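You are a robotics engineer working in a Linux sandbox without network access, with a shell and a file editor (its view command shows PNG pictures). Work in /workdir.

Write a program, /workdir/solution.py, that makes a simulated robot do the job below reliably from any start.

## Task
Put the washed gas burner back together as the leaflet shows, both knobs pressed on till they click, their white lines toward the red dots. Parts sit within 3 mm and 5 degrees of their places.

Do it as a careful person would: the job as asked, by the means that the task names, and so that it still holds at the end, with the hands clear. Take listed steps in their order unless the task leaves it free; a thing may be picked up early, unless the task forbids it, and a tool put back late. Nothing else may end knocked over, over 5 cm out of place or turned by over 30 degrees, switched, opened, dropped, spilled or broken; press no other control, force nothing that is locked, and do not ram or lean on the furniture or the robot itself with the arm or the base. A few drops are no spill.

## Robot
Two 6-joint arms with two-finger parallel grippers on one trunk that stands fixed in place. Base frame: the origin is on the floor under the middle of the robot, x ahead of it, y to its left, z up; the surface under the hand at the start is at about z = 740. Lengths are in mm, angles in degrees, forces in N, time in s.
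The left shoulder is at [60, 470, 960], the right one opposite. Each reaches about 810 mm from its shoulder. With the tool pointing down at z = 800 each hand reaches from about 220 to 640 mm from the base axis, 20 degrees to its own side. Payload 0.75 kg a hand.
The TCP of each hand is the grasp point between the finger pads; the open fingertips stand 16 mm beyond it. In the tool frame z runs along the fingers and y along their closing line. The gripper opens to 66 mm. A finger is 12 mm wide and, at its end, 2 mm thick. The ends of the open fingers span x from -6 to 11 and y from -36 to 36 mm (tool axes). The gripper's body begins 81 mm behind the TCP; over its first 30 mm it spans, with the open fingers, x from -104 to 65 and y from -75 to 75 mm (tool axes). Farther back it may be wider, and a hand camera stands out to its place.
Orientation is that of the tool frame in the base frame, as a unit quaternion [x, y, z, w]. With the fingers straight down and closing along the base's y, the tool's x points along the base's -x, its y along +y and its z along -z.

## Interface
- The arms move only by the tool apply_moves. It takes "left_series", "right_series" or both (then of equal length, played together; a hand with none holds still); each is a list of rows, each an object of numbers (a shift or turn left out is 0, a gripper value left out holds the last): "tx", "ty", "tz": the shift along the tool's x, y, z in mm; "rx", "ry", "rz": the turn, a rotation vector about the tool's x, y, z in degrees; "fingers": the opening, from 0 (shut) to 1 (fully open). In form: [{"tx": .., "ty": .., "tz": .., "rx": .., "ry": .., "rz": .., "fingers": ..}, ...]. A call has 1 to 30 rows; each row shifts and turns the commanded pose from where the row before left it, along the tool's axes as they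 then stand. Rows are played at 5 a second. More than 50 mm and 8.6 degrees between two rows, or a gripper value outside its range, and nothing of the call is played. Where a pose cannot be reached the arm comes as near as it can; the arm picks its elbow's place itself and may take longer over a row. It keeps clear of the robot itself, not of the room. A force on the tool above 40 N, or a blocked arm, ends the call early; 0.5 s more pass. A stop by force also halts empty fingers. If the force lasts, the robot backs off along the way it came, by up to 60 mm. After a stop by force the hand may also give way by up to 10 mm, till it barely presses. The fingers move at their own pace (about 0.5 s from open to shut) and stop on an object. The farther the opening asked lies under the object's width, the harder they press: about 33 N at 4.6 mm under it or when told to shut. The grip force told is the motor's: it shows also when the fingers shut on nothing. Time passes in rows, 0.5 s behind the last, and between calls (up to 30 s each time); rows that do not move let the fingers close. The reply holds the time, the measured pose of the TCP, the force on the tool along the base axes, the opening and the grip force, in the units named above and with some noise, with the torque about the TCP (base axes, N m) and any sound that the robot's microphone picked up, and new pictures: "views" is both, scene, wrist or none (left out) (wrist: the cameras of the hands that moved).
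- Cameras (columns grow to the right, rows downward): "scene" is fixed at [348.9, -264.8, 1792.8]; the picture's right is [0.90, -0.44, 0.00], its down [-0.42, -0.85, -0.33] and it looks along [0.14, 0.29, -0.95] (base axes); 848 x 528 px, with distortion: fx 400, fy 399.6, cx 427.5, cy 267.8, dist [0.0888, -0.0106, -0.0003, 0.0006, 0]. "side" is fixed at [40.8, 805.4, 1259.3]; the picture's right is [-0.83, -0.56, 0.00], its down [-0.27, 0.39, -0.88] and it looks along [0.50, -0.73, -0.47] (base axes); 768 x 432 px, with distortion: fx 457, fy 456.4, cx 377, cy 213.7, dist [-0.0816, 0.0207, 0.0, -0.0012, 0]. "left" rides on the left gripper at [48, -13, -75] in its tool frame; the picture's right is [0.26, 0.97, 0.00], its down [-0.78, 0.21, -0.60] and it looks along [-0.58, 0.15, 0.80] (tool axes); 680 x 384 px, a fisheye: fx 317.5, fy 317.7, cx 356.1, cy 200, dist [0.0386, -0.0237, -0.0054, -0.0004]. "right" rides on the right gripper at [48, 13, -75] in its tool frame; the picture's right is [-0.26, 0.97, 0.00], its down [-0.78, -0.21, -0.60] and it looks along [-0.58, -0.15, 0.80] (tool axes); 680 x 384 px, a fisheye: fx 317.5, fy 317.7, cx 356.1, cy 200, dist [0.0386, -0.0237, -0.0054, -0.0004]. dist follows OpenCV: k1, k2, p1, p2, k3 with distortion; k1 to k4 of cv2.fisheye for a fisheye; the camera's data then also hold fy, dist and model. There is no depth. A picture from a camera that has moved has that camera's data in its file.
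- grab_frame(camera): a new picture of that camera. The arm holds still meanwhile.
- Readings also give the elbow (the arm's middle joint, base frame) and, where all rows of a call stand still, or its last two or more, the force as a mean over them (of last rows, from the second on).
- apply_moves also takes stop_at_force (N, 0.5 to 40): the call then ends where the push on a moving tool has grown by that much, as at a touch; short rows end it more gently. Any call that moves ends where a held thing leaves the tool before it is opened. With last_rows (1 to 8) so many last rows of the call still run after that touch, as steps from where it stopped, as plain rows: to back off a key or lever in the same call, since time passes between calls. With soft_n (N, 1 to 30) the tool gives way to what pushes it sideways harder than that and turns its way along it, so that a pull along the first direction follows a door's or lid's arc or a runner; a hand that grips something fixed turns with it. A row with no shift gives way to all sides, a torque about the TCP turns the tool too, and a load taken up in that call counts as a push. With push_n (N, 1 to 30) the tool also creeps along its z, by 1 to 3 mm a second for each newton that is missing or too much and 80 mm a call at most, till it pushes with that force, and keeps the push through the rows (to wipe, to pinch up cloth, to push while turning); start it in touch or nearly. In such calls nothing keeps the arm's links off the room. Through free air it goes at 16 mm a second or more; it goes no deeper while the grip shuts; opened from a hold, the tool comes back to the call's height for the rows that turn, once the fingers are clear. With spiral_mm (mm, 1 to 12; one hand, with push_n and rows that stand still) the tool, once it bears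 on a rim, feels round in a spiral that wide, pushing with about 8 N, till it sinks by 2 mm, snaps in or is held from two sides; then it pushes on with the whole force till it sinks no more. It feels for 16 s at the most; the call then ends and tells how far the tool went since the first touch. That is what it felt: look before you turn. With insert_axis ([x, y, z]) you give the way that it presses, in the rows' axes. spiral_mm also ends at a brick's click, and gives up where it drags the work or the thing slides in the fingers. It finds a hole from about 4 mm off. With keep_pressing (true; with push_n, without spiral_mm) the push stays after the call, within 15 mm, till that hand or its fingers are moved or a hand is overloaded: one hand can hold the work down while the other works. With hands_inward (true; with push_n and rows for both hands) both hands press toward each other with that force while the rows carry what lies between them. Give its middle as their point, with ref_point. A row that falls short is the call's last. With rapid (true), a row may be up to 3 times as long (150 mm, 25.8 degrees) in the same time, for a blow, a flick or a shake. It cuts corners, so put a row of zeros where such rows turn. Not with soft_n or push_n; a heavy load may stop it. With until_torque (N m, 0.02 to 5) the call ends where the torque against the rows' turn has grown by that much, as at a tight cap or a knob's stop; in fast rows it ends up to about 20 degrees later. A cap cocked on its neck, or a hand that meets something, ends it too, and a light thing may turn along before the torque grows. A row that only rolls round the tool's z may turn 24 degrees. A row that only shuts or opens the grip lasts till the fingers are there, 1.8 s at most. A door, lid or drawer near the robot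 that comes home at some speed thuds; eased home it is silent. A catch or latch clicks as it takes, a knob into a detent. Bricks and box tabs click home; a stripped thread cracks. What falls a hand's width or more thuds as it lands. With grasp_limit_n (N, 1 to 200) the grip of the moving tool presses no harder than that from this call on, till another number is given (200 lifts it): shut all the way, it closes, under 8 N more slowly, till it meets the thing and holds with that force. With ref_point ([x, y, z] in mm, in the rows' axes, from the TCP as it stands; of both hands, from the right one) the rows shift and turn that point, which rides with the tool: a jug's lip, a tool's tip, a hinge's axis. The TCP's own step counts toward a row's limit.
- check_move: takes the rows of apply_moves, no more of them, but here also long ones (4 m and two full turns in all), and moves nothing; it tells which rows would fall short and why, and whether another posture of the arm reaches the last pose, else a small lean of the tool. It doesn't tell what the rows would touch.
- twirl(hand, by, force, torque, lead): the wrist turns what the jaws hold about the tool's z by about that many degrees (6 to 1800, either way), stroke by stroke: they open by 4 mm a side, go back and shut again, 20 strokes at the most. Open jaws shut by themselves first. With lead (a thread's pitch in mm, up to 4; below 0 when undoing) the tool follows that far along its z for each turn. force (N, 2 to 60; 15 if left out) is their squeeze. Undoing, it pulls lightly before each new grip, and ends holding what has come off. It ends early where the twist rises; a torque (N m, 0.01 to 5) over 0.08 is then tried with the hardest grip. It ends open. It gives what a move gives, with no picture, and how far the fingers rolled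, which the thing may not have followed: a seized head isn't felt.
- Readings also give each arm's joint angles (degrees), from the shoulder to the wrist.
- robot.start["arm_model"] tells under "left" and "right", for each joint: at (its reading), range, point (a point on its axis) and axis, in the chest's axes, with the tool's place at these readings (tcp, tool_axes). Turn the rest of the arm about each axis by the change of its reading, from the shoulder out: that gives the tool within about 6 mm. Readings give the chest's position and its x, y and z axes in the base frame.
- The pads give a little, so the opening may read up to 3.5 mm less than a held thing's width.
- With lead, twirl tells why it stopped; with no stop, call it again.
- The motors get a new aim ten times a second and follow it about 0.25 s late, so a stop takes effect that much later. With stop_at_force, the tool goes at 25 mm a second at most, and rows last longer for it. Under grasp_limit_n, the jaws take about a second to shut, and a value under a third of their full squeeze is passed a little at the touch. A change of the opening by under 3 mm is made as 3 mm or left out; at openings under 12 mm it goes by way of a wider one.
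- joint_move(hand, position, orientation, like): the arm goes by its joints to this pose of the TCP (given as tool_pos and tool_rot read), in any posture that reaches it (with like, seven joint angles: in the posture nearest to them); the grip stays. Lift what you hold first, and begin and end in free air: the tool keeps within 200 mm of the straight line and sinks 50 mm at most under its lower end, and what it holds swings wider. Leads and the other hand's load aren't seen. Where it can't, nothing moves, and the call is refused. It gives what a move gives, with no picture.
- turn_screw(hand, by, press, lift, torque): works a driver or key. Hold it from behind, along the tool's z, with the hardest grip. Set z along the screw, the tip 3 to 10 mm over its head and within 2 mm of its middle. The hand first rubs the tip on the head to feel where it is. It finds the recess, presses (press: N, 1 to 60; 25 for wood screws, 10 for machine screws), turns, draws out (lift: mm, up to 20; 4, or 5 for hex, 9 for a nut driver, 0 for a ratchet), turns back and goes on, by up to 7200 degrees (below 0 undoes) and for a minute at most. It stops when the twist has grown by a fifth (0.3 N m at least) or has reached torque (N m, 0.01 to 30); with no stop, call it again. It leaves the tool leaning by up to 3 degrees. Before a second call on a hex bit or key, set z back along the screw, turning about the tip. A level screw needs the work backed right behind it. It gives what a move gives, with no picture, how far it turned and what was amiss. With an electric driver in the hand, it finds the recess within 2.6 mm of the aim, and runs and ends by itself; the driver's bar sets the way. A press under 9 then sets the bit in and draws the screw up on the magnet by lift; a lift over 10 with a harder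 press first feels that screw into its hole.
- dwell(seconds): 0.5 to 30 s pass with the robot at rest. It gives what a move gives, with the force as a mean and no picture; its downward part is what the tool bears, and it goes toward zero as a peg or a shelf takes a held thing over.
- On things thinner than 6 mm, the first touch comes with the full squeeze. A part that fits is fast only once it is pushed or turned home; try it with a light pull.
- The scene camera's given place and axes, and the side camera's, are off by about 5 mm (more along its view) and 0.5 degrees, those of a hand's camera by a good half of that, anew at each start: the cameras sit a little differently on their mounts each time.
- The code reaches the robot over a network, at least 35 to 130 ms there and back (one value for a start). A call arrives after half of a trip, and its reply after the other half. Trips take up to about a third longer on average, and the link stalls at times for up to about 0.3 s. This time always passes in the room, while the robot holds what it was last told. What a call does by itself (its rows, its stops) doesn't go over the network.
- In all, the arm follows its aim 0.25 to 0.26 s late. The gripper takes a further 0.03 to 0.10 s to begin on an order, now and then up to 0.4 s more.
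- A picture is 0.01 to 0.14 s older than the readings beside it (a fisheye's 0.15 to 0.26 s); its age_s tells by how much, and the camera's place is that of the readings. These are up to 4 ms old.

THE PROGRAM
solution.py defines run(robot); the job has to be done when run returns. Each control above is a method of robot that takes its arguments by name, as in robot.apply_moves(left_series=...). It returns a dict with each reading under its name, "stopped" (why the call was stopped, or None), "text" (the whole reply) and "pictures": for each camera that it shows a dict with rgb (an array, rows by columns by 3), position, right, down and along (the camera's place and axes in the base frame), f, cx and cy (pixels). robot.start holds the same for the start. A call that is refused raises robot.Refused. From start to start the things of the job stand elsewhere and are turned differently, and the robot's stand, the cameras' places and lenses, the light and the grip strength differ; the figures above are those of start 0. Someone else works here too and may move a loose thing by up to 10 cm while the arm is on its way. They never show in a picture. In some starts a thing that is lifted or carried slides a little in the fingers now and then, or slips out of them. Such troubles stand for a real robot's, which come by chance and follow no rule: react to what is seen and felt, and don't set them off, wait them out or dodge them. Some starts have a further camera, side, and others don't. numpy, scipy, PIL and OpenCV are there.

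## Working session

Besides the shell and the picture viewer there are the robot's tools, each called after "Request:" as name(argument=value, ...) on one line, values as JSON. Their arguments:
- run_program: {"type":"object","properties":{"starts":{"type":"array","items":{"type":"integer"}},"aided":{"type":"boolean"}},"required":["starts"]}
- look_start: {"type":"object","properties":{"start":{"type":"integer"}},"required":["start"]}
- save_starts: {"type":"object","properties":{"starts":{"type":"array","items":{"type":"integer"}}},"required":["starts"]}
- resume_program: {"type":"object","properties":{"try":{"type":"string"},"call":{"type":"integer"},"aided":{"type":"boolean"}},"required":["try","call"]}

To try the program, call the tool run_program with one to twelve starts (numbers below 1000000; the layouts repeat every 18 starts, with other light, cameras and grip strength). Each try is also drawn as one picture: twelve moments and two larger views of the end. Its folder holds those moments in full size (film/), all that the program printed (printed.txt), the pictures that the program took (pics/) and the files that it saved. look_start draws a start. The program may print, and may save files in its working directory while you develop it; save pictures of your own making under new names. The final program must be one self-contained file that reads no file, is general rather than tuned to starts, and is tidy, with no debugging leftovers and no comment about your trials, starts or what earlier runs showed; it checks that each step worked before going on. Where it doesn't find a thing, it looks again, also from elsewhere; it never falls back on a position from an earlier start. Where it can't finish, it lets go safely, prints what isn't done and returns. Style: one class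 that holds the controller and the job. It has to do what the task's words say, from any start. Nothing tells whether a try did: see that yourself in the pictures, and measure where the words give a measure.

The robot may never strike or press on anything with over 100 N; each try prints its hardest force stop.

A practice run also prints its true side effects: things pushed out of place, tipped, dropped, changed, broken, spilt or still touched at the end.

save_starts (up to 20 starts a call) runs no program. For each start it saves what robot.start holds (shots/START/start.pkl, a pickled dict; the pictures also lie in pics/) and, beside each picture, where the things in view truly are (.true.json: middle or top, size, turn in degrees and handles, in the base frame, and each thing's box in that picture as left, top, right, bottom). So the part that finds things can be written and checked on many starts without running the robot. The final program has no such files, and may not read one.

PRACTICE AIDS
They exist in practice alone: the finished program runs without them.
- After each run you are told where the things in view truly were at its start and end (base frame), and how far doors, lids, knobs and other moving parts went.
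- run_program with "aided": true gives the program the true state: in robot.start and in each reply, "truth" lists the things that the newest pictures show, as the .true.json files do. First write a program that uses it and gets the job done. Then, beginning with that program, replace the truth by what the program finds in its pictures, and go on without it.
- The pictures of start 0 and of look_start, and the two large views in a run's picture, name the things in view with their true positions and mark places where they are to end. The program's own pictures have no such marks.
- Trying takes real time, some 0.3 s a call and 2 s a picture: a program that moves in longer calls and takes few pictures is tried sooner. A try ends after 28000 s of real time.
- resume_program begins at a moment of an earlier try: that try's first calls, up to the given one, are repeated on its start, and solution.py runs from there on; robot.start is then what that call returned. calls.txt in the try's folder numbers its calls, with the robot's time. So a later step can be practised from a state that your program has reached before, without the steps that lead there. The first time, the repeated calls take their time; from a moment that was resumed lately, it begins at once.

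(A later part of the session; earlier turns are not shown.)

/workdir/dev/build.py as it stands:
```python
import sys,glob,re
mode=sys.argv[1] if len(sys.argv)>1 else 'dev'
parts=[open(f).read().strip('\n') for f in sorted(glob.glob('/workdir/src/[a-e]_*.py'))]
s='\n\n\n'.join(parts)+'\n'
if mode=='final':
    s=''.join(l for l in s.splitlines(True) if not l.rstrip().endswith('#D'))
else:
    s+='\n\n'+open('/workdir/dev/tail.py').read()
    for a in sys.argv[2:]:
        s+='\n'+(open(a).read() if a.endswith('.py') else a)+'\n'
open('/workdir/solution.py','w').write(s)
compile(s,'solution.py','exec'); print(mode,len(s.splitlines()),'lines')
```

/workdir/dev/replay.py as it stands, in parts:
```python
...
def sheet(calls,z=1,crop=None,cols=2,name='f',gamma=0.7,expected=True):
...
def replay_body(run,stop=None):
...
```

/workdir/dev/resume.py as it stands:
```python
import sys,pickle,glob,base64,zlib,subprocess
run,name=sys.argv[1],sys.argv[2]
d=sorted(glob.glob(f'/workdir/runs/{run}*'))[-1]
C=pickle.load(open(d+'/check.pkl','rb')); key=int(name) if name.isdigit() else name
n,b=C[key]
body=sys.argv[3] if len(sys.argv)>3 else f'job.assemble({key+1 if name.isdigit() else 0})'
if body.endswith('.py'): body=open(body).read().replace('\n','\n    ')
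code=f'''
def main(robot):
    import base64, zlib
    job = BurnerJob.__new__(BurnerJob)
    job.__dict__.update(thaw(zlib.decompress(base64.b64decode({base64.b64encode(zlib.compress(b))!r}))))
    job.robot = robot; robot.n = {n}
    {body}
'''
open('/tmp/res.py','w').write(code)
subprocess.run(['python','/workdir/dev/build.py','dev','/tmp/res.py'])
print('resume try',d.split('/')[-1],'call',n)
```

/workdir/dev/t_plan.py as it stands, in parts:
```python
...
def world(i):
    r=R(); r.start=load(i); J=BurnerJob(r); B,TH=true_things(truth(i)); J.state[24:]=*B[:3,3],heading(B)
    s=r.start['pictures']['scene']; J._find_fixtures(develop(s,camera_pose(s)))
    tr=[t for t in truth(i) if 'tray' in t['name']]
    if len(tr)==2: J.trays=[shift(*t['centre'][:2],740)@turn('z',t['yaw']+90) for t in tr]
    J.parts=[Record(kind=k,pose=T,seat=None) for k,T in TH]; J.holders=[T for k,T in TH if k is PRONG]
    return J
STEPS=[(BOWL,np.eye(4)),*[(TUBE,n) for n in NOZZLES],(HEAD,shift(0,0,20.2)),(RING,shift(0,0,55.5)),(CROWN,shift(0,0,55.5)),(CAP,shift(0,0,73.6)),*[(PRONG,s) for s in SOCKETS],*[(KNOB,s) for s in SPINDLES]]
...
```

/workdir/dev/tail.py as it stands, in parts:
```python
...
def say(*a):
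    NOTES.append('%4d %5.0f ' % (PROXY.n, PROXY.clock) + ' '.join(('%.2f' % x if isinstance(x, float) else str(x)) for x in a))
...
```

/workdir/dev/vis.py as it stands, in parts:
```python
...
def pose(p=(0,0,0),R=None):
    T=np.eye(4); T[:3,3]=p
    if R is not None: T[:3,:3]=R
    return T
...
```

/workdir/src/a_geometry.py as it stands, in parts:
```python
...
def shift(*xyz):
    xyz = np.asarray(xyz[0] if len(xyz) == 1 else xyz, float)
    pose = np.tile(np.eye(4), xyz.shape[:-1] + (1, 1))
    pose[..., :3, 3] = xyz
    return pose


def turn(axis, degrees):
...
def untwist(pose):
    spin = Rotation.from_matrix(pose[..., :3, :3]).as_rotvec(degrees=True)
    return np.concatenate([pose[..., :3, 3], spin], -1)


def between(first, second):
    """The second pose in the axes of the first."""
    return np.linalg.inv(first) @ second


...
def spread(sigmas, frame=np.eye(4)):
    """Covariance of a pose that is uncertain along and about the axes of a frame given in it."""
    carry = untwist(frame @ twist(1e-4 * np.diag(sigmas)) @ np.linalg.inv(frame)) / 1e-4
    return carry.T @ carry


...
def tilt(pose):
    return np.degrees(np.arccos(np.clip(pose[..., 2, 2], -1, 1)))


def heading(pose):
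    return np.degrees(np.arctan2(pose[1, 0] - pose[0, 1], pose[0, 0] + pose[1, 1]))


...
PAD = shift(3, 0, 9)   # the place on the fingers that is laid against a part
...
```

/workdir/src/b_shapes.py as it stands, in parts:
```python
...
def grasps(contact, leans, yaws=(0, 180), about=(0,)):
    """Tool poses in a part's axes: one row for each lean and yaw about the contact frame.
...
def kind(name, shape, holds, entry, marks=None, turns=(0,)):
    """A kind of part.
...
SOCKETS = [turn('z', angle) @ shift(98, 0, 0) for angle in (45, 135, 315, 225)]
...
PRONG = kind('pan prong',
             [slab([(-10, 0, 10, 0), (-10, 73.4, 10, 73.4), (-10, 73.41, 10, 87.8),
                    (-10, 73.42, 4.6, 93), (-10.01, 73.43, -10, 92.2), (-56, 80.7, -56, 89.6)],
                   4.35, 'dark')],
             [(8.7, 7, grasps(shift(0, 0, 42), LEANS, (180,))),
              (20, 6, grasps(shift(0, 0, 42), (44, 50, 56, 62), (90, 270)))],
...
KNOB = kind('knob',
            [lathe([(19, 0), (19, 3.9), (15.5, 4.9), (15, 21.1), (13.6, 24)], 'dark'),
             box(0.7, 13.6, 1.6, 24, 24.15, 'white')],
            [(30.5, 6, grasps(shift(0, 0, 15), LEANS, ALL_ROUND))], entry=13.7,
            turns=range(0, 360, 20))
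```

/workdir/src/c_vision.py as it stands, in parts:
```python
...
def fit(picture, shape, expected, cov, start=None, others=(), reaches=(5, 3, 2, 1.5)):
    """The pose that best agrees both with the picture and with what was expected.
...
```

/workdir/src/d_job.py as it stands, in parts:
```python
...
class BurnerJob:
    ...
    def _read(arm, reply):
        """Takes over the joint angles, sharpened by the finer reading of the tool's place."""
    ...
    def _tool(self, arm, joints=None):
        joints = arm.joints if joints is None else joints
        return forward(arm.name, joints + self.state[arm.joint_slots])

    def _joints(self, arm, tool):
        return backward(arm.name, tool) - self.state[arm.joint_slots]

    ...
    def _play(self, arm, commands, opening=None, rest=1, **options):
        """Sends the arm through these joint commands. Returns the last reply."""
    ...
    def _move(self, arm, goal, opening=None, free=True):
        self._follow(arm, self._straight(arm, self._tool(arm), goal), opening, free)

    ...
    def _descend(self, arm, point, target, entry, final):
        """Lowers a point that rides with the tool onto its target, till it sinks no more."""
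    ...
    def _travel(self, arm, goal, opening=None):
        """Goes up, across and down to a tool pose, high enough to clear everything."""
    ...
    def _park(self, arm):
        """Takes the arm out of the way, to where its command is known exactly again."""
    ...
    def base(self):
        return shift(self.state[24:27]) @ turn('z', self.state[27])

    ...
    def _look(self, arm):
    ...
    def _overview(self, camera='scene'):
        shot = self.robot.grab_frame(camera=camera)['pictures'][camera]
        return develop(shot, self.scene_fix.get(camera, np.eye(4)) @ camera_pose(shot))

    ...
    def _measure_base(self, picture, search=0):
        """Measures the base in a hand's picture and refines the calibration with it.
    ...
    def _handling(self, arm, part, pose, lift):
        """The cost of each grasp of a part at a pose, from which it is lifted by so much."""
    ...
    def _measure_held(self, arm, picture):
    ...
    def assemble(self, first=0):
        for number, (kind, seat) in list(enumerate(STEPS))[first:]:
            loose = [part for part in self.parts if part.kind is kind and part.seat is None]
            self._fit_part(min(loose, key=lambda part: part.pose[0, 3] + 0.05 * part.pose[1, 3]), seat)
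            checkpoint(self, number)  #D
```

View /workdir/runs/012_start0/film.png

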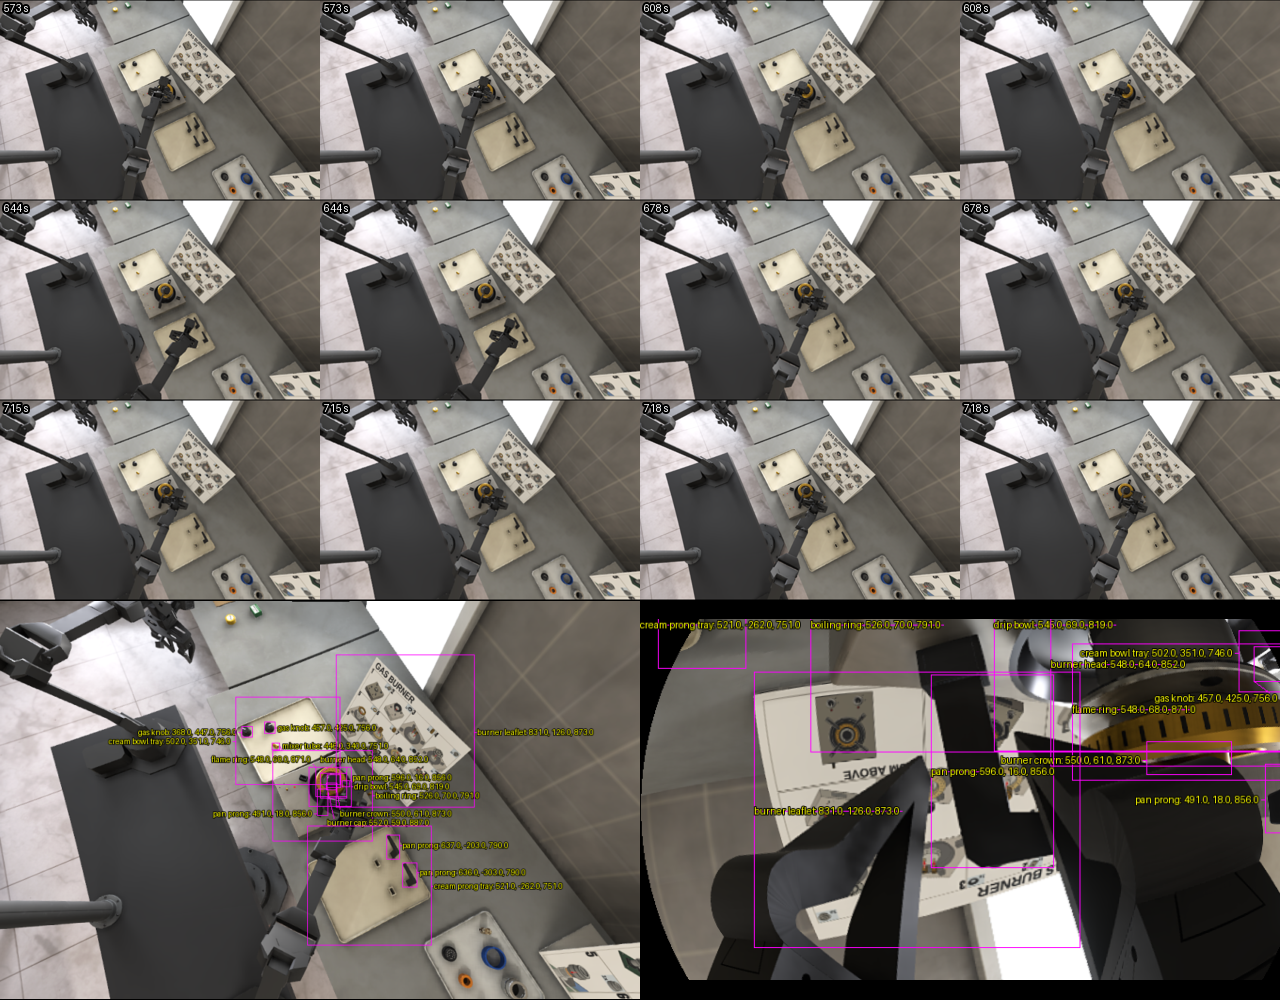

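```bash
cd /workdir
dev/x <<'E'
import t_plan
L2=(-70,-60,-50,-35,-20,-10,0,10,20,28,35,42,48,54,62,70)
def mk(holds):
    return kind('pan prong',PRONG.shape,holds,17.4)
fam={'F42':mk([(8.7,7,grasps(shift(0,0,42),L2,(180,)))]),'F42i':mk([(8.7,7,grasps(shift(0,0,42),L2,(0,)))]),'F81':mk([(8.7,7,grasps(shift(-1,0,81),L2))]),'E':mk([(20,6,grasps(shift(0,0,42),(38,44,50,56,62,70),(90,270)))])}
for i in range(18):
    J=t_plan.world(i)
    for p in J.parts:
        if p.kind is not PRONG: p.pose=J.base@dict((k.name,s) for k,s in STEPS)[p.kind.name] if p.kind is not KNOB else p.pose
    P=[p for p in J.parts if p.kind is PRONG]
    txt='%2d base %4d %4d %3d prong %d %d |'%(i,*J.base[:2,3],heading(J.base),*P[0].pose[:2,3])
    for nm,s in zip(('FL','NL','FR','NR'),SOCKETS):
        txt+=' '+nm+':'
        for fn,k in fam.items():
            for arm in J.arms:
                c=J._handling(arm,Record(kind=k,pose=None),J.base@s,31)[:,0]
                if c.min()<9:
                    g=k.grasps[c.argmin(),0]; q=J._joints(arm,J.base@s@g)
                    if nm[0]=='F' or fn=='F42': txt+=' %s%s%d/%d'%(fn,arm.name[0],tilt(g@turn('x',180)),q[2])
    print(txt)
E
```

```text
 0 base  544   69  -1 prong 578 -225 | FL: El38/69 NL: F42l0/63 FR: F81l42/32 Er44/41 NR: F42r20/52
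 1 base  485   95  -3 prong 506 -156 | FL: F42l10/41 F42il10/40 F81l20/40 El38/89 NL: F42l0/85 FR: F81l27/44 Er38/49 NR: F42l0/48 F42r10/39
 2 base  557  -57  -3 prong 605 -293 | FL: El50/44 NL: F42l20/52 FR: Er38/66 NR: F42r0/55
 3 base  494   -8   0 prong 502 -249 | FL: El38/70 NL: F42l0/56 FR: Er38/74 NR: F42r0/61
 4 base  493  111   2 prong 551 -169 | FL: F42l0/41 F42il0/40 F81l10/40 El38/92 NL: F42l0/86 FR: F81l27/47 Er44/44 NR: F42l0/48 F42r20/52
 5 base  507    1   3 prong 555 -243 | FL: El38/70 NL: F42l0/54 FR: Er38/65 NR: F42r0/53
 6 base  488  -47  -2 prong 505 -293 | FL: F81r34/36 El38/60 NL: F42l0/40 FR: Er38/84 NR: F42r0/74
 7 base  493  108   6 prong 525 -142 | FL: F42l0/44 F42il0/44 F81l10/42 El38/94 NL: F42l0/86 FR: F81l27/46 Er44/40 NR: F42l0/43 F42r20/53
 8 base  483   54  -3 prong 508 -208 | FL: El38/83 NL: F42l0/76 FR: F81l34/42 Er38/64 NR: F42r10/59
 9 base  461  -55   3 prong 503 -334 | FL: F81r34/52 El38/70 NL: F42l0/46 F42r10/40 FR: F42r10/36 F42ir10/35 F81r27/37 Er38/89 NR: F42r0/82
10 base  468  -32  -2 prong 511 -330 | FL: F81r34/39 El38/70 NL: F42l0/54 FR: Er38/86 NR: F42r0/75
11 base  586   65   1 prong 613 -203 | FL: El38/53 NL: F42l0/45 FR: Er56/38 NR: F42r27/54
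12 base  487   99  -2 prong 514 -149 | FL: F42l10/42 F42il10/41 F81l20/41 El38/90 NL: F42l0/85 FR: F81l27/45 Er38/45 NR: F42l0/49 F42r20/57
13 base  479  -36   2 prong 524 -317 | FL: F81r34/35 El38/69 NL: F42l0/49 FR: Er38/82 NR: F42r0/73
14 base  441  133   0 prong 522 -143 | FL: F42l0/68 F42il0/67 F81l0/64 El38/106 NL: F42l0/101 FR: F42il10/43 F81l10/38 Er38/47 NR: F42l0/72 F42r20/56
15 base  461   56   5 prong 505 -193 | FL: F42l0/42 F42il0/42 F81l10/37 El38/94 NL: F42l0/82 FR: F81l27/37 Er38/63 NR: F42l19/40 F42r0/47
16 base  448   60   8 prong 507 -222 | FL: F42l0/53 F42il0/53 F81l0/48 El38/99 NL: F42l0/85 FR: F81l27/46 Er38/64 NR: F42l10/41 F42r0/49
17 base  488  -35   5 prong 505 -293 | FL: F81r42/46 El38/68 NL: F42l0/45 FR: Er38/77 NR: F42r0/70
```

```bash
cd /workdir; cat > /tmp/body.py <<'E'
def press(arm, push, spiral, n=3):
    axis = job._tool(arm)[:3, :3].T @ (0, 0, -1)
    kw = dict(spiral_mm=spiral) if spiral else {}
    r = robot.apply_moves(**{arm.name + '_series': [dict(tx=0)] * n}, push_n=push, insert_axis=axis.tolist(), **kw)
    job._read(arm, r); arm.command = arm.joints + (0 if r['stopped'] else arm.middle)
    say('press', r['stopped'], r[arm.name + '_contact_force'])
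    return r
def insert(arm, leg):
    part = arm.held; seat = between(job.base, leg.goal)
    tool = lambda base, h: shift(0, 0, h) @ base @ seat @ np.linalg.inv(part.grip)
    job._measure_held(arm, job._look(arm))
    job._travel(arm, tool(job.base, leg.entry + 14))
    for attempt in range(3):
        pic = job._look(arm)
        job._measure_held(arm, pic)
        base = job._measure_base(pic); base = job.base if base is None else base
        job._move(arm, tool(base, leg.entry + 9))
        job._descend(arm, part.grip[:3, 3], (base @ seat)[:3, 3], leg.entry, None)
        say('before', untwist(between(base @ seat, job._tool(arm) @ part.grip)))
        if not leg.final: return
        for push, sp in ((10, 3), (18, 0), (28, 0)):
            r = press(arm, push, sp, 3 if sp else 10)
            e = untwist(between(base @ seat, job._tool(arm) @ part.grip))
            say('after', e)
            if 'click' in r['text']: break
        job._measure_held(arm, job._look(arm))
        if e[2] < 4: break
        job._move(arm, tool(base, leg.entry + 14))
job._insert = insert
job.assemble(11)
job._park(job.arms[0]); job._park(job.arms[1]); job._overview()
E
python dev/resume.py 010 6 /tmp/body.py
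```

```text
dev 1326 lines
resume try 010_start0 call 363
```

Request:
resume_program(try="010_start0", call=363, aided=true)

```text
start 0: the program ran to its end; ended at 639 s after 31 calls; force stops 1, the hardest at 40 N; side effects: burner base is still touched; burner knob0 is still touched; picture: runs/013_start0/film.png
truly, at the start (base frame, mm): boiling ring middle [526.0, 70.0, 791.0], turned -91.0 degrees; drip bowl middle [590.0, 328.0, 752.0], turned 6.0 degrees; mixer tube middle [437.0, 372.0, 755.0], turned 122.0 degrees; mixer tube middle [580.0, 477.0, 755.0], turned -45.0 degrees; burner head middle [414.0, 266.0, 770.0], turned 167.0 degrees; flame ring middle [448.0, -206.0, 750.0], turned -90.0 degrees; burner crown middle [512.0, -294.0, 757.0], turned -177.0 degrees; burner cap middle [398.0, -317.0, 752.0], turned 37.0 degrees; pan prong middle [578.0, -202.0, 790.0], turned -90.0 degrees; pan prong middle [638.0, -202.0, 790.0], turned -90.0 degrees; pan prong middle [578.0, -302.0, 790.0], turned -90.0 degrees; pan prong middle [638.0, -302.0, 790.0], turned -90.0 degrees; gas knob middle [367.0, 447.0, 756.0], turned 42.0 degrees; gas knob middle [455.0, 425.0, 756.0], turned -88.0 degrees; cream prong tray middle [523.0, -261.0, 751.0], turned -90.0 degrees; cream bowl tray middle [501.0, 352.0, 746.0], turned -88.0 degrees
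truly, at the end (base frame, mm): boiling ring middle [526.0, 70.0, 791.0], turned -91.0 degrees; drip bowl middle [545.0, 69.0, 819.0], turned 6.0 degrees; mixer tube middle [446.0, 340.0, 751.0], turned -153.0 degrees; burner head middle [548.0, 64.0, 852.0], turned 118.0 degrees; flame ring middle [548.0, 69.0, 871.0], turned 26.0 degrees; burner crown middle [550.0, 61.0, 873.0], turned -94.0 degrees; burner cap middle [552.0, 59.0, 887.0], turned -94.0 degrees; pan prong middle [578.0, -202.0, 790.0], turned -90.0 degrees; pan prong middle [638.0, -202.0, 790.0], turned -90.0 degrees; pan prong middle [578.0, -302.0, 790.0], turned -90.0 degrees; pan prong middle [638.0, -302.0, 790.0], turned -90.0 degrees; gas knob middle [406.0, 17.0, 823.0], turned -89.0 degrees; gas knob middle [457.0, 425.0, 756.0], turned -88.0 degrees; cream prong tray middle [523.0, -261.0, 751.0], turned -90.0 degrees; cream bowl tray middle [502.0, 351.0, 746.0], turned -88.0 degrees; burner leaflet middle [831.0, 126.0, 873.0], turned -79.0 degrees
.pose[1, 3]), seat)
    ~~~~~~~~~~~~~~^^^^^^^^^^^^^^^^^^^^^^^^^^^^^^^^^^^^^^^^^^^^^^^^^^^^^^^^^^^^^^^^^^^^^^^^^^^^^
  File "solution.py", line 1192, in _fit_part
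    self._let_go(leg.arm)
    ~~~~~~~~~~~~^^^^^^^^^
  File "solution.py", line 1180, in _let_go
    self._play(arm, [], part.hold.opening, rest=2)
    ~~~~~~~~~~^^^^^^^^^^^^^^^^^^^^^^^^^^^^^^^^^^^^
  File "solution.py", line 721, in _play
    raise Setback(f'the {arm.name} arm was stopped ({reply["stopped"] or "out of reach"})')
<run_path>.Setback: the left arm was stopped (stopped in row 1 (left hand): the force on the tool passed its limit at 40 N (the readings are from after the stop); the commanded pose is now the measured one)
```

```bash
cd /workdir; dev/n 013
```

```text
 368 590 measure knob 0.72 109 [374.38 443.29 743.24] 131.00 [ 1.94 -1.05 -0.33]
 368 590 LEG knob left 208 0 True 2.60 0.00
 370 594 measure knob 0.73 128 [374.96 443.79 742.95] 131.15 [ 0.58 0.49 -0.28]
 373 598 settled 2 [ 0.71 -0.48 1.9 ]
 374 600 settled 0 [-0.44 -0.35 1.77]
 375 601 closed 28.40 30.50
 377 603 held 0.83 114 [-0.06 -0.78 -3.19 2.92 -1.75 -0.01]
 380 612 held 0.79 108 [-0.36 -5.51 -2.3 -9.73 1.09 -0.04]
 380 612 base left 0.97 108 [-0.46 -0.42 0.01 -0.04 0.02 -0.04]
 382 615 down [ 0.65 -1.37 20.65] stalled 2.74 [1.6, -2.3, 2.5]
 383 616 down [-0.14 0.25 13.61] stalled 0.00 [0.2, 0.0, 0.6]
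 384 617 down [-0.25 -0.01 10.98] stalled 0.00 [4.8, -6.0, 1.8]
 385 617 down [ 0.13 -0.21 9.83] stalled 1.85 [-0.3, 1.3, 1.5]
 386 618 down [ 0.3 -0.41 9.19] stalled 4.22 [6.2, -8.5, 9.2]
 387 619 down [ 0.44 -0.46 9.22] stalled 7.25 [-0.4, 0.6, 8.4]
 388 620 down [ 0.61 -0.66 9.13] stalled 10.16 [4.2, -6.5, 15.2]
 388 620 before [ 0.63 -0.64 9.13 -0.15 -0.24 -0.07]
 389 632 !! ['the left tool went since the first touch: [-0.8, -3.3, -12.9]', 'stopped in row 3 (left hand): it sank and bears again, or is held from two sides; the comma
 389 632 press stopped in row 3 (left hand): it sank and bears again, or is held from two sides; the commanded pose is now the measured one [-6.0, 7.5, 1.6]
 389 632 after [ 0.08 -4.15 -3.7 -0.59 -0.58 -0.61]
 390 634 press None [-2.4, 5.4, 20.5]
 390 634 after [ 0.36 -4.67 -4.49 -1.06 -1.06 -0.58]
 391 637 press None [-7.2, 10.1, 29.2]
 391 637 after [ 0.55 -4.86 -4.7 -1.39 -1.37 -0.47]
 392 637 held 0.81 96 [ 0.8 3.28 2.96 3.63 -2.17 -0.16]
 394 639 !! ['stops so far: 1, the hardest at 40 N', 'stopped in row 1 (left hand): the force on the tool passed its limit at 40 N (the readings are from after the stop);
 394 639 Traceback (most recent call last):
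<run_path>.Setback: the left arm was stopped (stopped in row 1 (left hand): the force on the tool passed its limit at 40 N (the readings are from after the stop); the com
```

```bash
cd /workdir; dev/x <<'E'
J,M=replay_body('013')
for n in (388,389,390,391,393,394): print(n,{k:v for k,v in M.L[n][2].items() if k not in('pictures','truth') and not k.startswith(('right','chest'))}); 
for n in (370,377,380,392): print(n,[t for t in M.L[n][2]['truth'] if 'knob' in t['name']])
sheet([370,377,380,392],z=3,crop=(240,40,470,200))
E
```

```text
365    move right 43 miss [ 1.81 -0.56  8.58] dq [ 0.82 -1.37 -0.37 -0.99 -0.37  1.31] mid [ 0.13 -1.6  -0.58 -0.65 -0.19  1.07]
367    move left 23 miss [-0.53 -0.33 -5.19] dq [-0.05  1.17 -0.37 -0.06  0.11  0.36] mid [ 0.19 -0.09 -0.19  0.1  -0.14  0.39]
368 measure knob 0.72 109 [374.38 443.29 743.24] 131.00 [ 1.94 -1.05 -0.33]
368 LEG knob left 208 0 True 2.60 0.00
369    move left 17 miss [-0.95  3.02  1.04] dq [ 0.55 -0.32  0.24 -0.06  0.08  0.34] mid [ 0.24 -1.26  0.18  0.16 -0.26  0.03]
370 measure knob 0.73 128 [374.96 443.79 742.95] 131.15 [ 0.58  0.49 -0.28]
371    move left 3 miss [-1.24 -1.51 -0.12] dq [-0.3  -0.25  0.5   0.02 -0.58  0.13] mid [-0.31 -0.94 -0.05  0.22 -0.34 -0.31]
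372    move left 2 miss [-0.54 -1.07 -1.22] dq [-0.27  0.23 -0.02  0.2  -0.03 -0.5 ] mid [-0.02 -0.68 -0.55  0.19  0.24 -0.44]
373    move left 2 miss [-0.68  0.49 -0.56] dq [ 0.1   0.08  0.03 -0.07  0.06  0.  ] mid [ 0.25 -0.68 -0.54 -0.    0.27 -0.1 ]
373 settled 2 [ 0.71 -0.48  1.9 ]
374    move left 3 miss [ 0.46  0.33 -1.77] dq [-0.03  0.4  -0.17  0.3  -0.12 -0.27] mid [ 0.15 -0.68 -0.54  0.07  0.21 -0.1 ]
374 settled 0 [-0.44 -0.35  1.77]
375 closed 28.40 30.50
376    move left 4 miss [-1.44 -0.39  2.9 ] dq [ 0.01 -0.69  0.3  -0.27  0.31  0.17] mid [ 0.18 -1.09 -0.36 -0.23  0.33  0.17]
377 held 0.83 114 [-0.06 -0.78 -3.19  2.92 -1.75 -0.01]
379    move left 40 miss [-0.48  0.4  -5.97] dq [-0.    0.75 -0.28 -0.03  0.14  0.03] mid [ 0.18 -0.39 -0.66  0.04  0.02  0.  ]
380 held 0.79 108 [-0.36 -5.51 -2.3  -9.73  1.09 -0.04]
380 base left 0.97 108 [-0.46 -0.42  0.01 -0.04  0.02 -0.04]
381    move left 4 miss [-0.15  0.11 -1.79] dq [-0.    0.2  -0.03 -0.01 -0.02 -0.16] mid [ 0.19 -1.14 -0.38  0.07 -0.12 -0.03]
382    down [ 0.65 -1.37 20.65] stalled 2.74 [1.6, -2.3, 2.5]
383    down [-0.14  0.25 13.61] stalled 0.00 [0.2, 0.0, 0.6]
384    down [-0.25 -0.01 10.98] stalled 0.00 [4.8, -6.0, 1.8]
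385    down [ 0.13 -0.21  9.83] stalled 1.85 [-0.3, 1.3, 1.5]
386    down [ 0.3  -0.41  9.19] stalled 4.22 [6.2, -8.5, 9.2]
387    down [ 0.44 -0.46  9.22] stalled 7.25 [-0.4, 0.6, 8.4]
388    down [ 0.61 -0.66  9.13] stalled 10.16 [4.2, -6.5, 15.2]
388 before [ 0.63 -0.64  9.13 -0.15 -0.24 -0.07]
389 press stopped in row 3 (left hand): it sank and bears again, or is held from two sides; the commanded pose is now the measured one [-6.0, 7.5, 1.6]
389 after [ 0.08 -4.15 -3.7  -0.59 -0.58 -0.61]
390 press None [-2.4, 5.4, 20.5]
390 after [ 0.36 -4.67 -4.49 -1.06 -1.06 -0.58]
391 press None [-7.2, 10.1, 29.2]
391 after [ 0.55 -4.86 -4.7  -1.39 -1.37 -0.47]
392 held 0.81 96 [ 0.8   3.28  2.96  3.63 -2.17 -0.16]
ended: Setback('the left arm was stopped (stopped in row 1 (left hand): the force on the tool passed its limit at 40 N (the readings are from after the stop); the commanded pose is now the measured one)')
388 {'stopped': None, 'text': "clock: 619.7\nleft_tool_pos: [406.0, 20.8, 849.6]\nleft_tool_rot: [0.798, 0.599, 0.008, -0.066]\nleft_contact_force: [4.2, -6.5, 15.2]\nleft_moment: [0.2, 0.2, -0.01]\nleft_opening: 28.4\nleft_finger_force: 33.0\nleft_joint angles: [52.7, 62.3, 0.0, 27.6, -1.0, 97.7, -53.7]\nleft_elbow: [238.0, 237.0, 1046.9]\nright_tool_pos: [288.8, -619.2, 1006.6]\nright_tool_rot: [0.259, 0.966, 0.001, -0.006]\nright_contact_force: [-1.2, 0.2, 0.8]\nright_moment: [-0.02, 0.0, -0.01]\nright_opening: 65.5\nright_finger_force: 0.1\nright_joint angles: [-33.0, -14.7, 0.0, 116.0, -0.2, 79.4, -3.0]\nright_elbow: [44.0, -460.2, 1265.1]\nleft joints allow a turn about the tool's z of: [120.0, -220.0]\nchest position: [-0.3, 0.2, 960.0]\nchest axes: [[1.0, 0.0, 0.0003], [0.0, 1.0, -0.0001], [-0.0003, 0.0001, 1.0]]", 'clock': 619.7, 'left_tool_pos': [406.0, 20.8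, 849.6], 'left_tool_rot': [0.798, 0.599, 0.008, -0.066], 'left_contact_force': [4.2, -6.5, 15.2], 'left_moment': [0.2, 0.2, -0.01], 'left_opening': 28.4, 'left_finger_force': 33.0, 'left_joint angles': [52.7, 62.3, 0.0, 27.6, -1.0, 97.7, -53.7], 'left_elbow': [238.0, 237.0, 1046.9], "left joints allow a turn about the tool's z of": [120.0, -220.0]}
389 {'stopped': 'stopped in row 3 (left hand): it sank and bears again, or is held from two sides; the commanded pose is now the measured one', 'text': "clock: 631.5\nleft_tool_pos: [405.2, 17.6, 836.7]\nleft_tool_rot: [0.801, 0.595, 0.008, -0.061]\nleft_contact_force: [-6.0, 7.5, 1.6]\nleft_mean force: [-0.09, -1.1, 10.03]\nleft_moment: [-0.24, -0.08, -0.03]\nleft_opening: 28.4\nleft_finger_force: 33.1\nleft_joint angles: [53.0, 62.5, 0.0, 29.5, -1.0, 94.9, -53.8]\nleft_elbow: [237.0, 234.9, 1045.9]\nright_tool_pos: [288.7, -619.2, 1006.4]\nright_tool_rot: [0.259, 0.966, 0.001, -0.006]\nright_contact_force: [-0.7, 0.2, 0.3]\nright_mean force: [-0.26, 0.39, 0.15]\nright_moment: [-0.01, -0.03, -0.03]\nright_opening: 65.5\nright_finger_force: 0.1\nright_joint angles: [-33.0, -14.7, 0.0, 116.0, -0.2, 79.4, -3.0]\nright_elbow: [44.8, -460.0, 1265.0]\nleft joints allow a turn about the tool's z of: [120.0, -220.0]\nthe left tool went since the first touch: [-0.8, -3.3, -12.9]\nchest position: [-0.1, 0.1, 960.0]\nchest axes: [[1.0, 0.0, 0.0001], [0.0, 1.0, 0.0], [-0.0001, 0.0, 1.0]]\nstopped in row 3 (left hand): it sank and bears again, or is held from two sides; the commanded pose is now the measured one", 'clock': 631.5, 'left_tool_pos': [405.2, 17.6, 836.7], 'left_tool_rot': [0.801, 0.595, 0.008, -0.061], 'left_contact_force': [-6.0, 7.5, 1.6], 'left_mean force': [-0.09, -1.1, 10.03], 'left_moment': [-0.24, -0.08, -0.03], 'left_opening':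 28.4, 'left_finger_force': 33.1, 'left_joint angles': [53.0, 62.5, 0.0, 29.5, -1.0, 94.9, -53.8], 'left_elbow': [237.0, 234.9, 1045.9], "left joints allow a turn about the tool's z of": [120.0, -220.0], 'the left tool went since the first touch': [-0.8, -3.3, -12.9], 'stopped in row 3 (left hand)': 'it sank and bears again, or is held from two sides; the commanded pose is now the measured one'}
390 {'stopped': None, 'text': "clock: 634.1\nleft_tool_pos: [405.3, 17.2, 835.8]\nleft_tool_rot: [0.801, 0.597, 0.009, -0.055]\nleft_contact_force: [-2.4, 5.4, 20.5]\nleft_mean force: [-1.67, 2.27, 16.49]\nleft_moment: [0.1, 0.24, 0.03]\nleft_opening: 28.4\nleft_finger_force: 33.0\nleft_joint angles: [53.0, 61.4, 0.0, 31.9, -1.1, 93.1, -53.6]\nleft_elbow: [235.8, 237.2, 1051.0]\nright_tool_pos: [288.7, -619.2, 1006.4]\nright_tool_rot: [0.259, 0.966, 0.001, -0.006]\nright_contact_force: [-0.3, 0.1, 0.8]\nright_mean force: [-0.27, 0.3, 0.05]\nright_moment: [-0.02, 0.0, 0.01]\nright_opening: 65.5\nright_finger_force: 0.0\nright_joint angles: [-33.0, -14.7, 0.0, 116.0, -0.1, 79.4, -3.0]\nright_elbow: [44.8, -460.0, 1265.0]\nleft joints allow a turn about the tool's z of: [120.0, -220.0]\nchest position: [-0.4, 0.4, 960.0]\nchest axes: [[1.0, 0.0, 0.0005], [0.0, 1.0, -0.0003], [-0.0005, 0.0003, 1.0]]", 'clock': 634.1, 'left_tool_pos': [405.3, 17.2, 835.8], 'left_tool_rot': [0.801, 0.597, 0.009, -0.055], 'left_contact_force': [-2.4, 5.4, 20.5], 'left_mean force': [-1.67, 2.27, 16.49], 'left_moment': [0.1, 0.24, 0.03], 'left_opening': 28.4, 'left_finger_force': 33.0, 'left_joint angles': [53.0, 61.4, 0.0, 31.9, -1.1, 93.1, -53.6], 'left_elbow': [235.8, 237.2, 1051.0], "left joints allow a turn about the tool's z of": [120.0, -220.0]}
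391 {'stopped': None, 'text': "clock: 636.7\nleft_tool_pos: [405.4, 17.2, 835.5]\nleft_tool_rot: [0.8, 0.598, 0.009, -0.052]\nleft_contact_force: [-7.2, 10.1, 29.2]\nleft_mean force: [-4.93, 6.6, 27.85]\nleft_moment: [0.09, 0.18, 0.01]\nleft_opening: 28.4\nleft_finger_force: 33.1\nleft_joint angles: [53.1, 60.6, 0.0, 33.4, -1.1, 91.9, -53.4]\nleft_elbow: [235.1, 238.1, 1054.9]\nright_tool_pos: [288.7, -619.2, 1006.4]\nright_tool_rot: [0.259, 0.966, 0.001, -0.006]\nright_contact_force: [-0.8, 1.0, 0.6]\nright_mean force: [-0.11, 0.23, 0.09]\nright_moment: [-0.04, -0.04, -0.02]\nright_opening: 65.5\nright_finger_force: 0.0\nright_joint angles: [-33.0, -14.7, 0.0, 116.0, -0.1, 79.4, -3.0]\nright_elbow: [44.8, -460.0, 1265.0]\nleft joints allow a turn about the tool's z of: [120.0, -220.0]\nchest position: [-0.5, 0.4, 960.0]\nchest axes: [[1.0, 0.0, 0.0007], [0.0, 1.0, -0.0004], [-0.0007, 0.0004, 1.0]]", 'clock': 636.7, 'left_tool_pos': [405.4, 17.2, 835.5], 'left_tool_rot': [0.8, 0.598, 0.009, -0.052], 'left_contact_force': [-7.2, 10.1, 29.2], 'left_mean force': [-4.93, 6.6, 27.85], 'left_moment': [0.09, 0.18, 0.01], 'left_opening': 28.4, 'left_finger_force': 33.1, 'left_joint angles': [53.1, 60.6, 0.0, 33.4, -1.1, 91.9, -53.4], 'left_elbow': [235.1, 238.1, 1054.9], "left joints allow a turn about the tool's z of": [120.0, -220.0]}
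393 {'stopped': None, 'text': "clock: 637.9\nleft_tool_pos: [405.4, 17.2, 835.5]\nleft_tool_rot: [0.799, 0.599, 0.01, -0.051]\nleft_contact_force: [-6.9, 9.4, 28.9]\nleft_mean force: [-7.05, 10.2, 28.41]\nleft_moment: [0.13, 0.2, 0.07]\nleft_opening: 28.4\nleft_finger_force: 33.3\nleft_joint angles: [53.1, 60.6, 0.0, 33.4, -1.2, 91.9, -53.3]\nleft_elbow: [235.1, 238.1, 1054.9]\nright_tool_pos: [288.7, -619.2, 1006.3]\nright_tool_rot: [0.259, 0.966, 0.001, -0.007]\nright_contact_force: [0.2, 0.2, 0.0]\nright_mean force: [-0.45, 0.51, -0.13]\nright_moment: [-0.02, -0.01, 0.0]\nright_opening: 65.5\nright_finger_force: 0.1\nright_joint angles: [-33.0, -14.7, 0.0, 116.1, -0.1, 79.4, -3.0]\nright_elbow: [44.8, -460.0, 1265.0]\nleft joints allow a turn about the tool's z of: [120.0, -220.0]\nchest position: [-0.5, 0.4, 960.0]\nchest axes: [[1.0, 0.0, 0.0007], [0.0, 1.0, -0.0004], [-0.0007, 0.0004, 1.0]]", 'clock': 637.9, 'left_tool_pos': [405.4, 17.2, 835.5], 'left_tool_rot': [0.799, 0.599, 0.01, -0.051], 'left_contact_force': [-6.9, 9.4, 28.9], 'left_mean force': [-7.05, 10.2, 28.41], 'left_moment': [0.13, 0.2, 0.07], 'left_opening': 28.4, 'left_finger_force': 33.3, 'left_joint angles': [53.1, 60.6, 0.0, 33.4, -1.2, 91.9, -53.3], 'left_elbow': [235.1, 238.1, 1054.9], "left joints allow a turn about the tool's z of": [120.0, -220.0]}
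394 {'stopped': 'stopped in row 1 (left hand): the force on the tool passed its limit at 40 N (the readings are from after the stop); the commanded pose is now the measured one', 'text': "clock: 638.9\nleft_tool_pos: [407.4, 15.3, 828.2]\nleft_tool_rot: [0.799, 0.599, 0.011, -0.046]\nleft_contact_force: [1.8, -1.9, 2.2]\nleft_mean force: [-6.86, 9.13, 25.39]\nleft_moment: [-0.13, -0.14, 0.01]\nleft_opening: 42.5\nleft_finger_force: 0.0\nleft_joint angles: [53.1, 61.4, 0.0, 33.2, -1.3, 90.8, -53.2]\nleft_elbow: [235.1, 237.0, 1051.1]\nright_tool_pos: [288.7, -619.2, 1006.3]\nright_tool_rot: [0.259, 0.966, 0.001, -0.007]\nright_contact_force: [-0.8, 0.1, -0.4]\nright_mean force: [-0.55, 0.43, 0.31]\nright_moment: [0.01, -0.04, -0.01]\nright_opening: 65.5\nright_finger_force: 0.0\nright_joint angles: [-33.0, -14.7, 0.0, 116.1, -0.1, 79.4, -3.0]\nright_elbow: [44.8, -460.0, 1265.0]\nleft joints allow a turn about the tool's z of: [120.0, -220.0]\nchest position: [-0.0, -0.0, 960.0]\nchest axes: [[1.0, 0.0, 0.0001], [0.0, 1.0, 0.0], [-0.0001, 0.0, 1.0]]\nstops so far: 1, the hardest at 40 N\nstopped in row 1 (left hand): the force on the tool passed its limit at 40 N (the readings are from after the stop); the commanded pose is now the measured one", 'clock': 638.9, 'left_tool_pos': [407.4, 15.3, 828.2], 'left_tool_rot': [0.799, 0.599, 0.011, -0.046], 'left_contact_force': [1.8, -1.9, 2.2], 'left_mean force': [-6.86, 9.13, 25.39], 'left_moment': [-0.13, -0.14, 0.01], 'left_opening': 42.5, 'left_finger_force': 0.0, 'left_joint angles': [53.1, 61.4, 0.0, 33.2, -1.3, 90.8, -53.2], 'left_elbow': [235.1, 237.0, 1051.1], "left joints allow a turn about the tool's z of": [120.0, -220.0], 'stops so far': '1, the hardest at 40 N', 'stopped in row 1 (left hand)': 'the force on the tool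 passed its limit at 40 N (the readings are from after the stop); the commanded pose is now the measured one'}
370 [{'name': 'gas knob', 'centre': [368.0, 447.0, 756.0], 'size': [38.0, 38.0, 24.0], 'yaw': 42.0, 'tilt': 0, 'foot_top_z': [744.0, 768.0]}, {'name': 'gas knob', 'centre': [457.0, 425.0, 756.0], 'size': [38.0, 38.0, 24.0], 'yaw': -88.0, 'tilt': 0, 'foot_top_z': [744.0, 768.0]}]
377 [{'name': 'gas knob', 'centre': [367.0, 446.0, 789.0], 'size': [38.0, 38.0, 24.0], 'yaw': 41.0, 'tilt': 0, 'foot_top_z': [777.0, 801.0]}, {'name': 'gas knob', 'centre': [457.0, 425.0, 756.0], 'size': [38.0, 38.0, 24.0], 'yaw': -88.0, 'tilt': 0, 'foot_top_z': [744.0, 768.0]}]
380 [{'name': 'gas knob', 'centre': [406.0, 19.0, 846.0], 'size': [38.0, 38.0, 24.0], 'yaw': -93.0, 'tilt': 3, 'foot_top_z': [833.0, 859.0]}, {'name': 'gas knob', 'centre': [457.0, 425.0, 756.0], 'size': [38.0, 38.0, 24.0], 'yaw': -88.0, 'tilt': 0, 'foot_top_z': [744.0, 768.0]}]
392 [{'name': 'gas knob', 'centre': [406.0, 17.0, 823.0], 'size': [38.0, 38.0, 24.0], 'yaw': -93.0, 'tilt': 3, 'foot_top_z': [810.0, 836.0]}, {'name': 'gas knob', 'centre': [457.0, 425.0, 756.0], 'size': [38.0, 38.0, 24.0], 'yaw': -88.0, 'tilt': 0, 'foot_top_z': [744.0, 768.0]}]
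```

View /workdir/v/f.png

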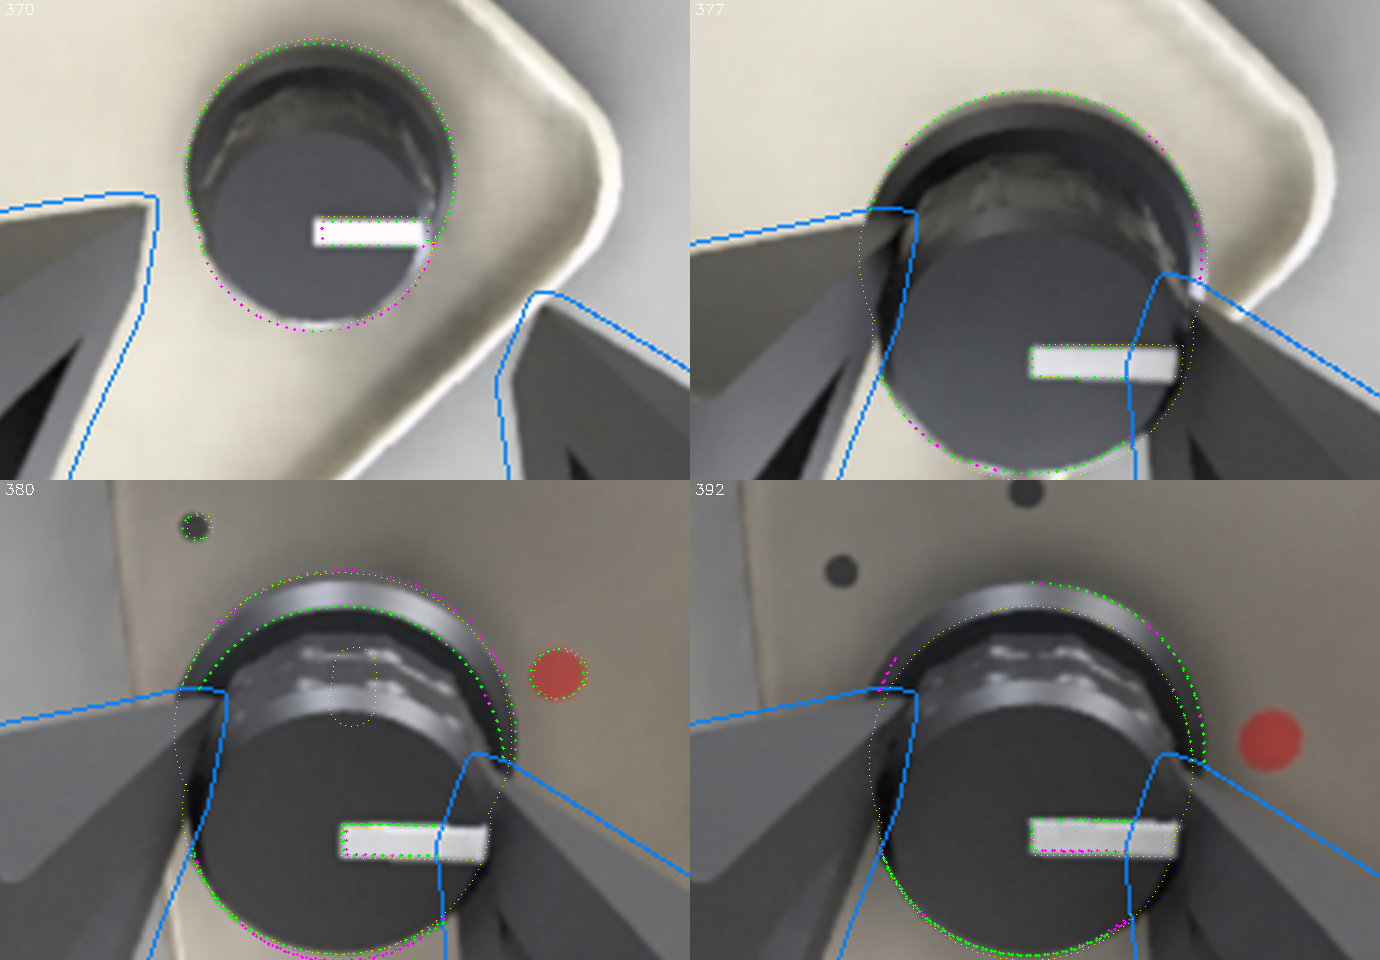

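```bash
cd /workdir; cat > /tmp/body.py <<'E'
def press(arm, push, spiral, n=3):
    axis = job._tool(arm)[:3, :3].T @ (0, 0, -1)
    kw = dict(spiral_mm=spiral) if spiral else {}
    r = robot.apply_moves(**{arm.name + '_series': [dict(tx=0)] * n}, push_n=push, insert_axis=axis.tolist(), views='wrist', **kw)
    job._read(arm, r); arm.command = arm.joints + (0 if r['stopped'] else arm.middle)
    say('press', push, r[arm.name + '_contact_force'], [(t['centre'], t['yaw'], t['tilt'], t['foot_top_z']) for t in r['truth'] if 'knob' in t['name']][:2])
    return r
def held(arm, pic):
    part = arm.held
    r = fit(pic, part.kind.shape, part.pose, spread([1, 0.5, 1, 0.5, 0.5, 1], part.hold.grasp @ PAD))
    say('held', r.quality, untwist(between(part.pose, r.pose))); part.pose = r.pose; part.grip = between(job._tool(arm), part.pose)
job._measure_held = held
def insert(arm, leg):
    part = arm.held; seat = between(job.base, leg.goal)
    tool = lambda base, h: shift(0, 0, h) @ base @ seat @ np.linalg.inv(part.grip)
    job._measure_held(arm, job._look(arm))
    job._travel(arm, tool(job.base, leg.entry + 14))
    pic = job._look(arm)
    job._measure_held(arm, pic)
    base = job._measure_base(pic); base = job.base if base is None else base
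    job._move(arm, tool(base, leg.entry + 9))
    job._descend(arm, part.grip[:3, 3], (base @ seat)[:3, 3], leg.entry, None)
    say('before', untwist(between(base @ seat, job._tool(arm) @ part.grip)))
    if not leg.final: return
    for push, sp in ((10, 3), (15, 0), (22, 0), (30, 0)):
        r = press(arm, push, sp, 3 if sp else 10)
        e = untwist(between(base @ seat, job._tool(arm) @ part.grip))
        say('after', e)
        if 'click' in r['text']: break
    for k in range(8):
        r = job._play(arm, [arm.command + job._joints(arm, shift(0, 0, 4) @ job._tool(arm)) - arm.joints], rest=1)
        say('pull', untwist(between(base @ seat, job._tool(arm) @ part.grip)), r[arm.name + '_contact_force'])
        if r[arm.name + '_contact_force'][2] < -8: break
    press(arm, 4, 0, 10)
job._insert = insert
job.assemble(11)
job._park(job.arms[0]); job._park(job.arms[1]); job._overview()
E
python dev/resume.py 010 6 /tmp/body.py
```

```text
dev 1332 lines
resume try 010_start0 call 363
```

Request:
resume_program(try="010_start0", call=363, aided=true)

```text
start 0: the program ran to its end; ended at 668 s after 52 calls; force stops 0; side effects: none; picture: runs/014_start0/film.png
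truly, at the start (base frame, mm): boiling ring middle [526.0, 70.0, 791.0], turned -91.0 degrees; drip bowl middle [590.0, 328.0, 752.0], turned 6.0 degrees; mixer tube middle [437.0, 372.0, 755.0], turned 122.0 degrees; mixer tube middle [580.0, 477.0, 755.0], turned -45.0 degrees; burner head middle [414.0, 266.0, 770.0], turned 167.0 degrees; flame ring middle [448.0, -206.0, 750.0], turned -90.0 degrees; burner crown middle [512.0, -294.0, 757.0], turned -177.0 degrees; burner cap middle [398.0, -317.0, 752.0], turned 37.0 degrees; pan prong middle [578.0, -202.0, 790.0], turned -90.0 degrees; pan prong middle [638.0, -202.0, 790.0], turned -90.0 degrees; pan prong middle [578.0, -302.0, 790.0], turned -90.0 degrees; pan prong middle [638.0, -302.0, 790.0], turned -90.0 degrees; gas knob middle [367.0, 447.0, 756.0], turned 42.0 degrees; gas knob middle [455.0, 425.0, 756.0], turned -88.0 degrees; cream prong tray middle [523.0, -261.0, 751.0], turned -90.0 degrees; cream bowl tray middle [501.0, 352.0, 746.0], turned -88.0 degrees
truly, at the end (base frame, mm): boiling ring middle [526.0, 70.0, 791.0], turned -91.0 degrees; drip bowl middle [545.0, 69.0, 819.0], turned 6.0 degrees; mixer tube middle [446.0, 340.0, 751.0], turned -153.0 degrees; burner head middle [548.0, 64.0, 852.0], turned 118.0 degrees; flame ring middle [548.0, 68.0, 871.0], turned 26.0 degrees; burner crown middle [550.0, 61.0, 873.0], turned -94.0 degrees; burner cap middle [552.0, 59.0, 887.0], turned -94.0 degrees; pan prong middle [578.0, -202.0, 790.0], turned -90.0 degrees; pan prong middle [638.0, -202.0, 790.0], turned -90.0 degrees; pan prong middle [578.0, -302.0, 790.0], turned -90.0 degrees; pan prong middle [638.0, -302.0, 790.0], turned -90.0 degrees; gas knob middle [406.0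, 17.0, 822.0], turned -92.0 degrees; gas knob middle [457.0, 425.0, 756.0], turned -88.0 degrees; cream prong tray middle [523.0, -261.0, 751.0], turned -90.0 degrees; cream bowl tray middle [502.0, 351.0, 746.0], turned -88.0 degrees; burner leaflet middle [831.0, 126.0, 873.0], turned -79.0 degrees
Traceback (most recent call last):
  File "solution.py", line 1281, in run
    main(PROXY)
    ~~~~^^^^^^^
  File "solution.py", line 1329, in main
    job.assemble(11)
    ~~~~~~~~~~~~^^^^
  File "solution.py", line 1225, in assemble
    checkpoint(self, number)  #D
    ~~~~~~~~~~^^^^^^^^^^^^^^
  File "solution.py", line 1260, in checkpoint
    CHECK[name] = (PROXY.n, freeze(d)); say('checkpoint', name)
                            ~~~~~~^^^
  File "solution.py", line 1269, in freeze
    f = io.BytesIO(); P(f).dump(d); return f.getvalue()
                      ~~~~~~~~~^^^
AttributeError: Can't get local object 'main.<locals>.held'
```

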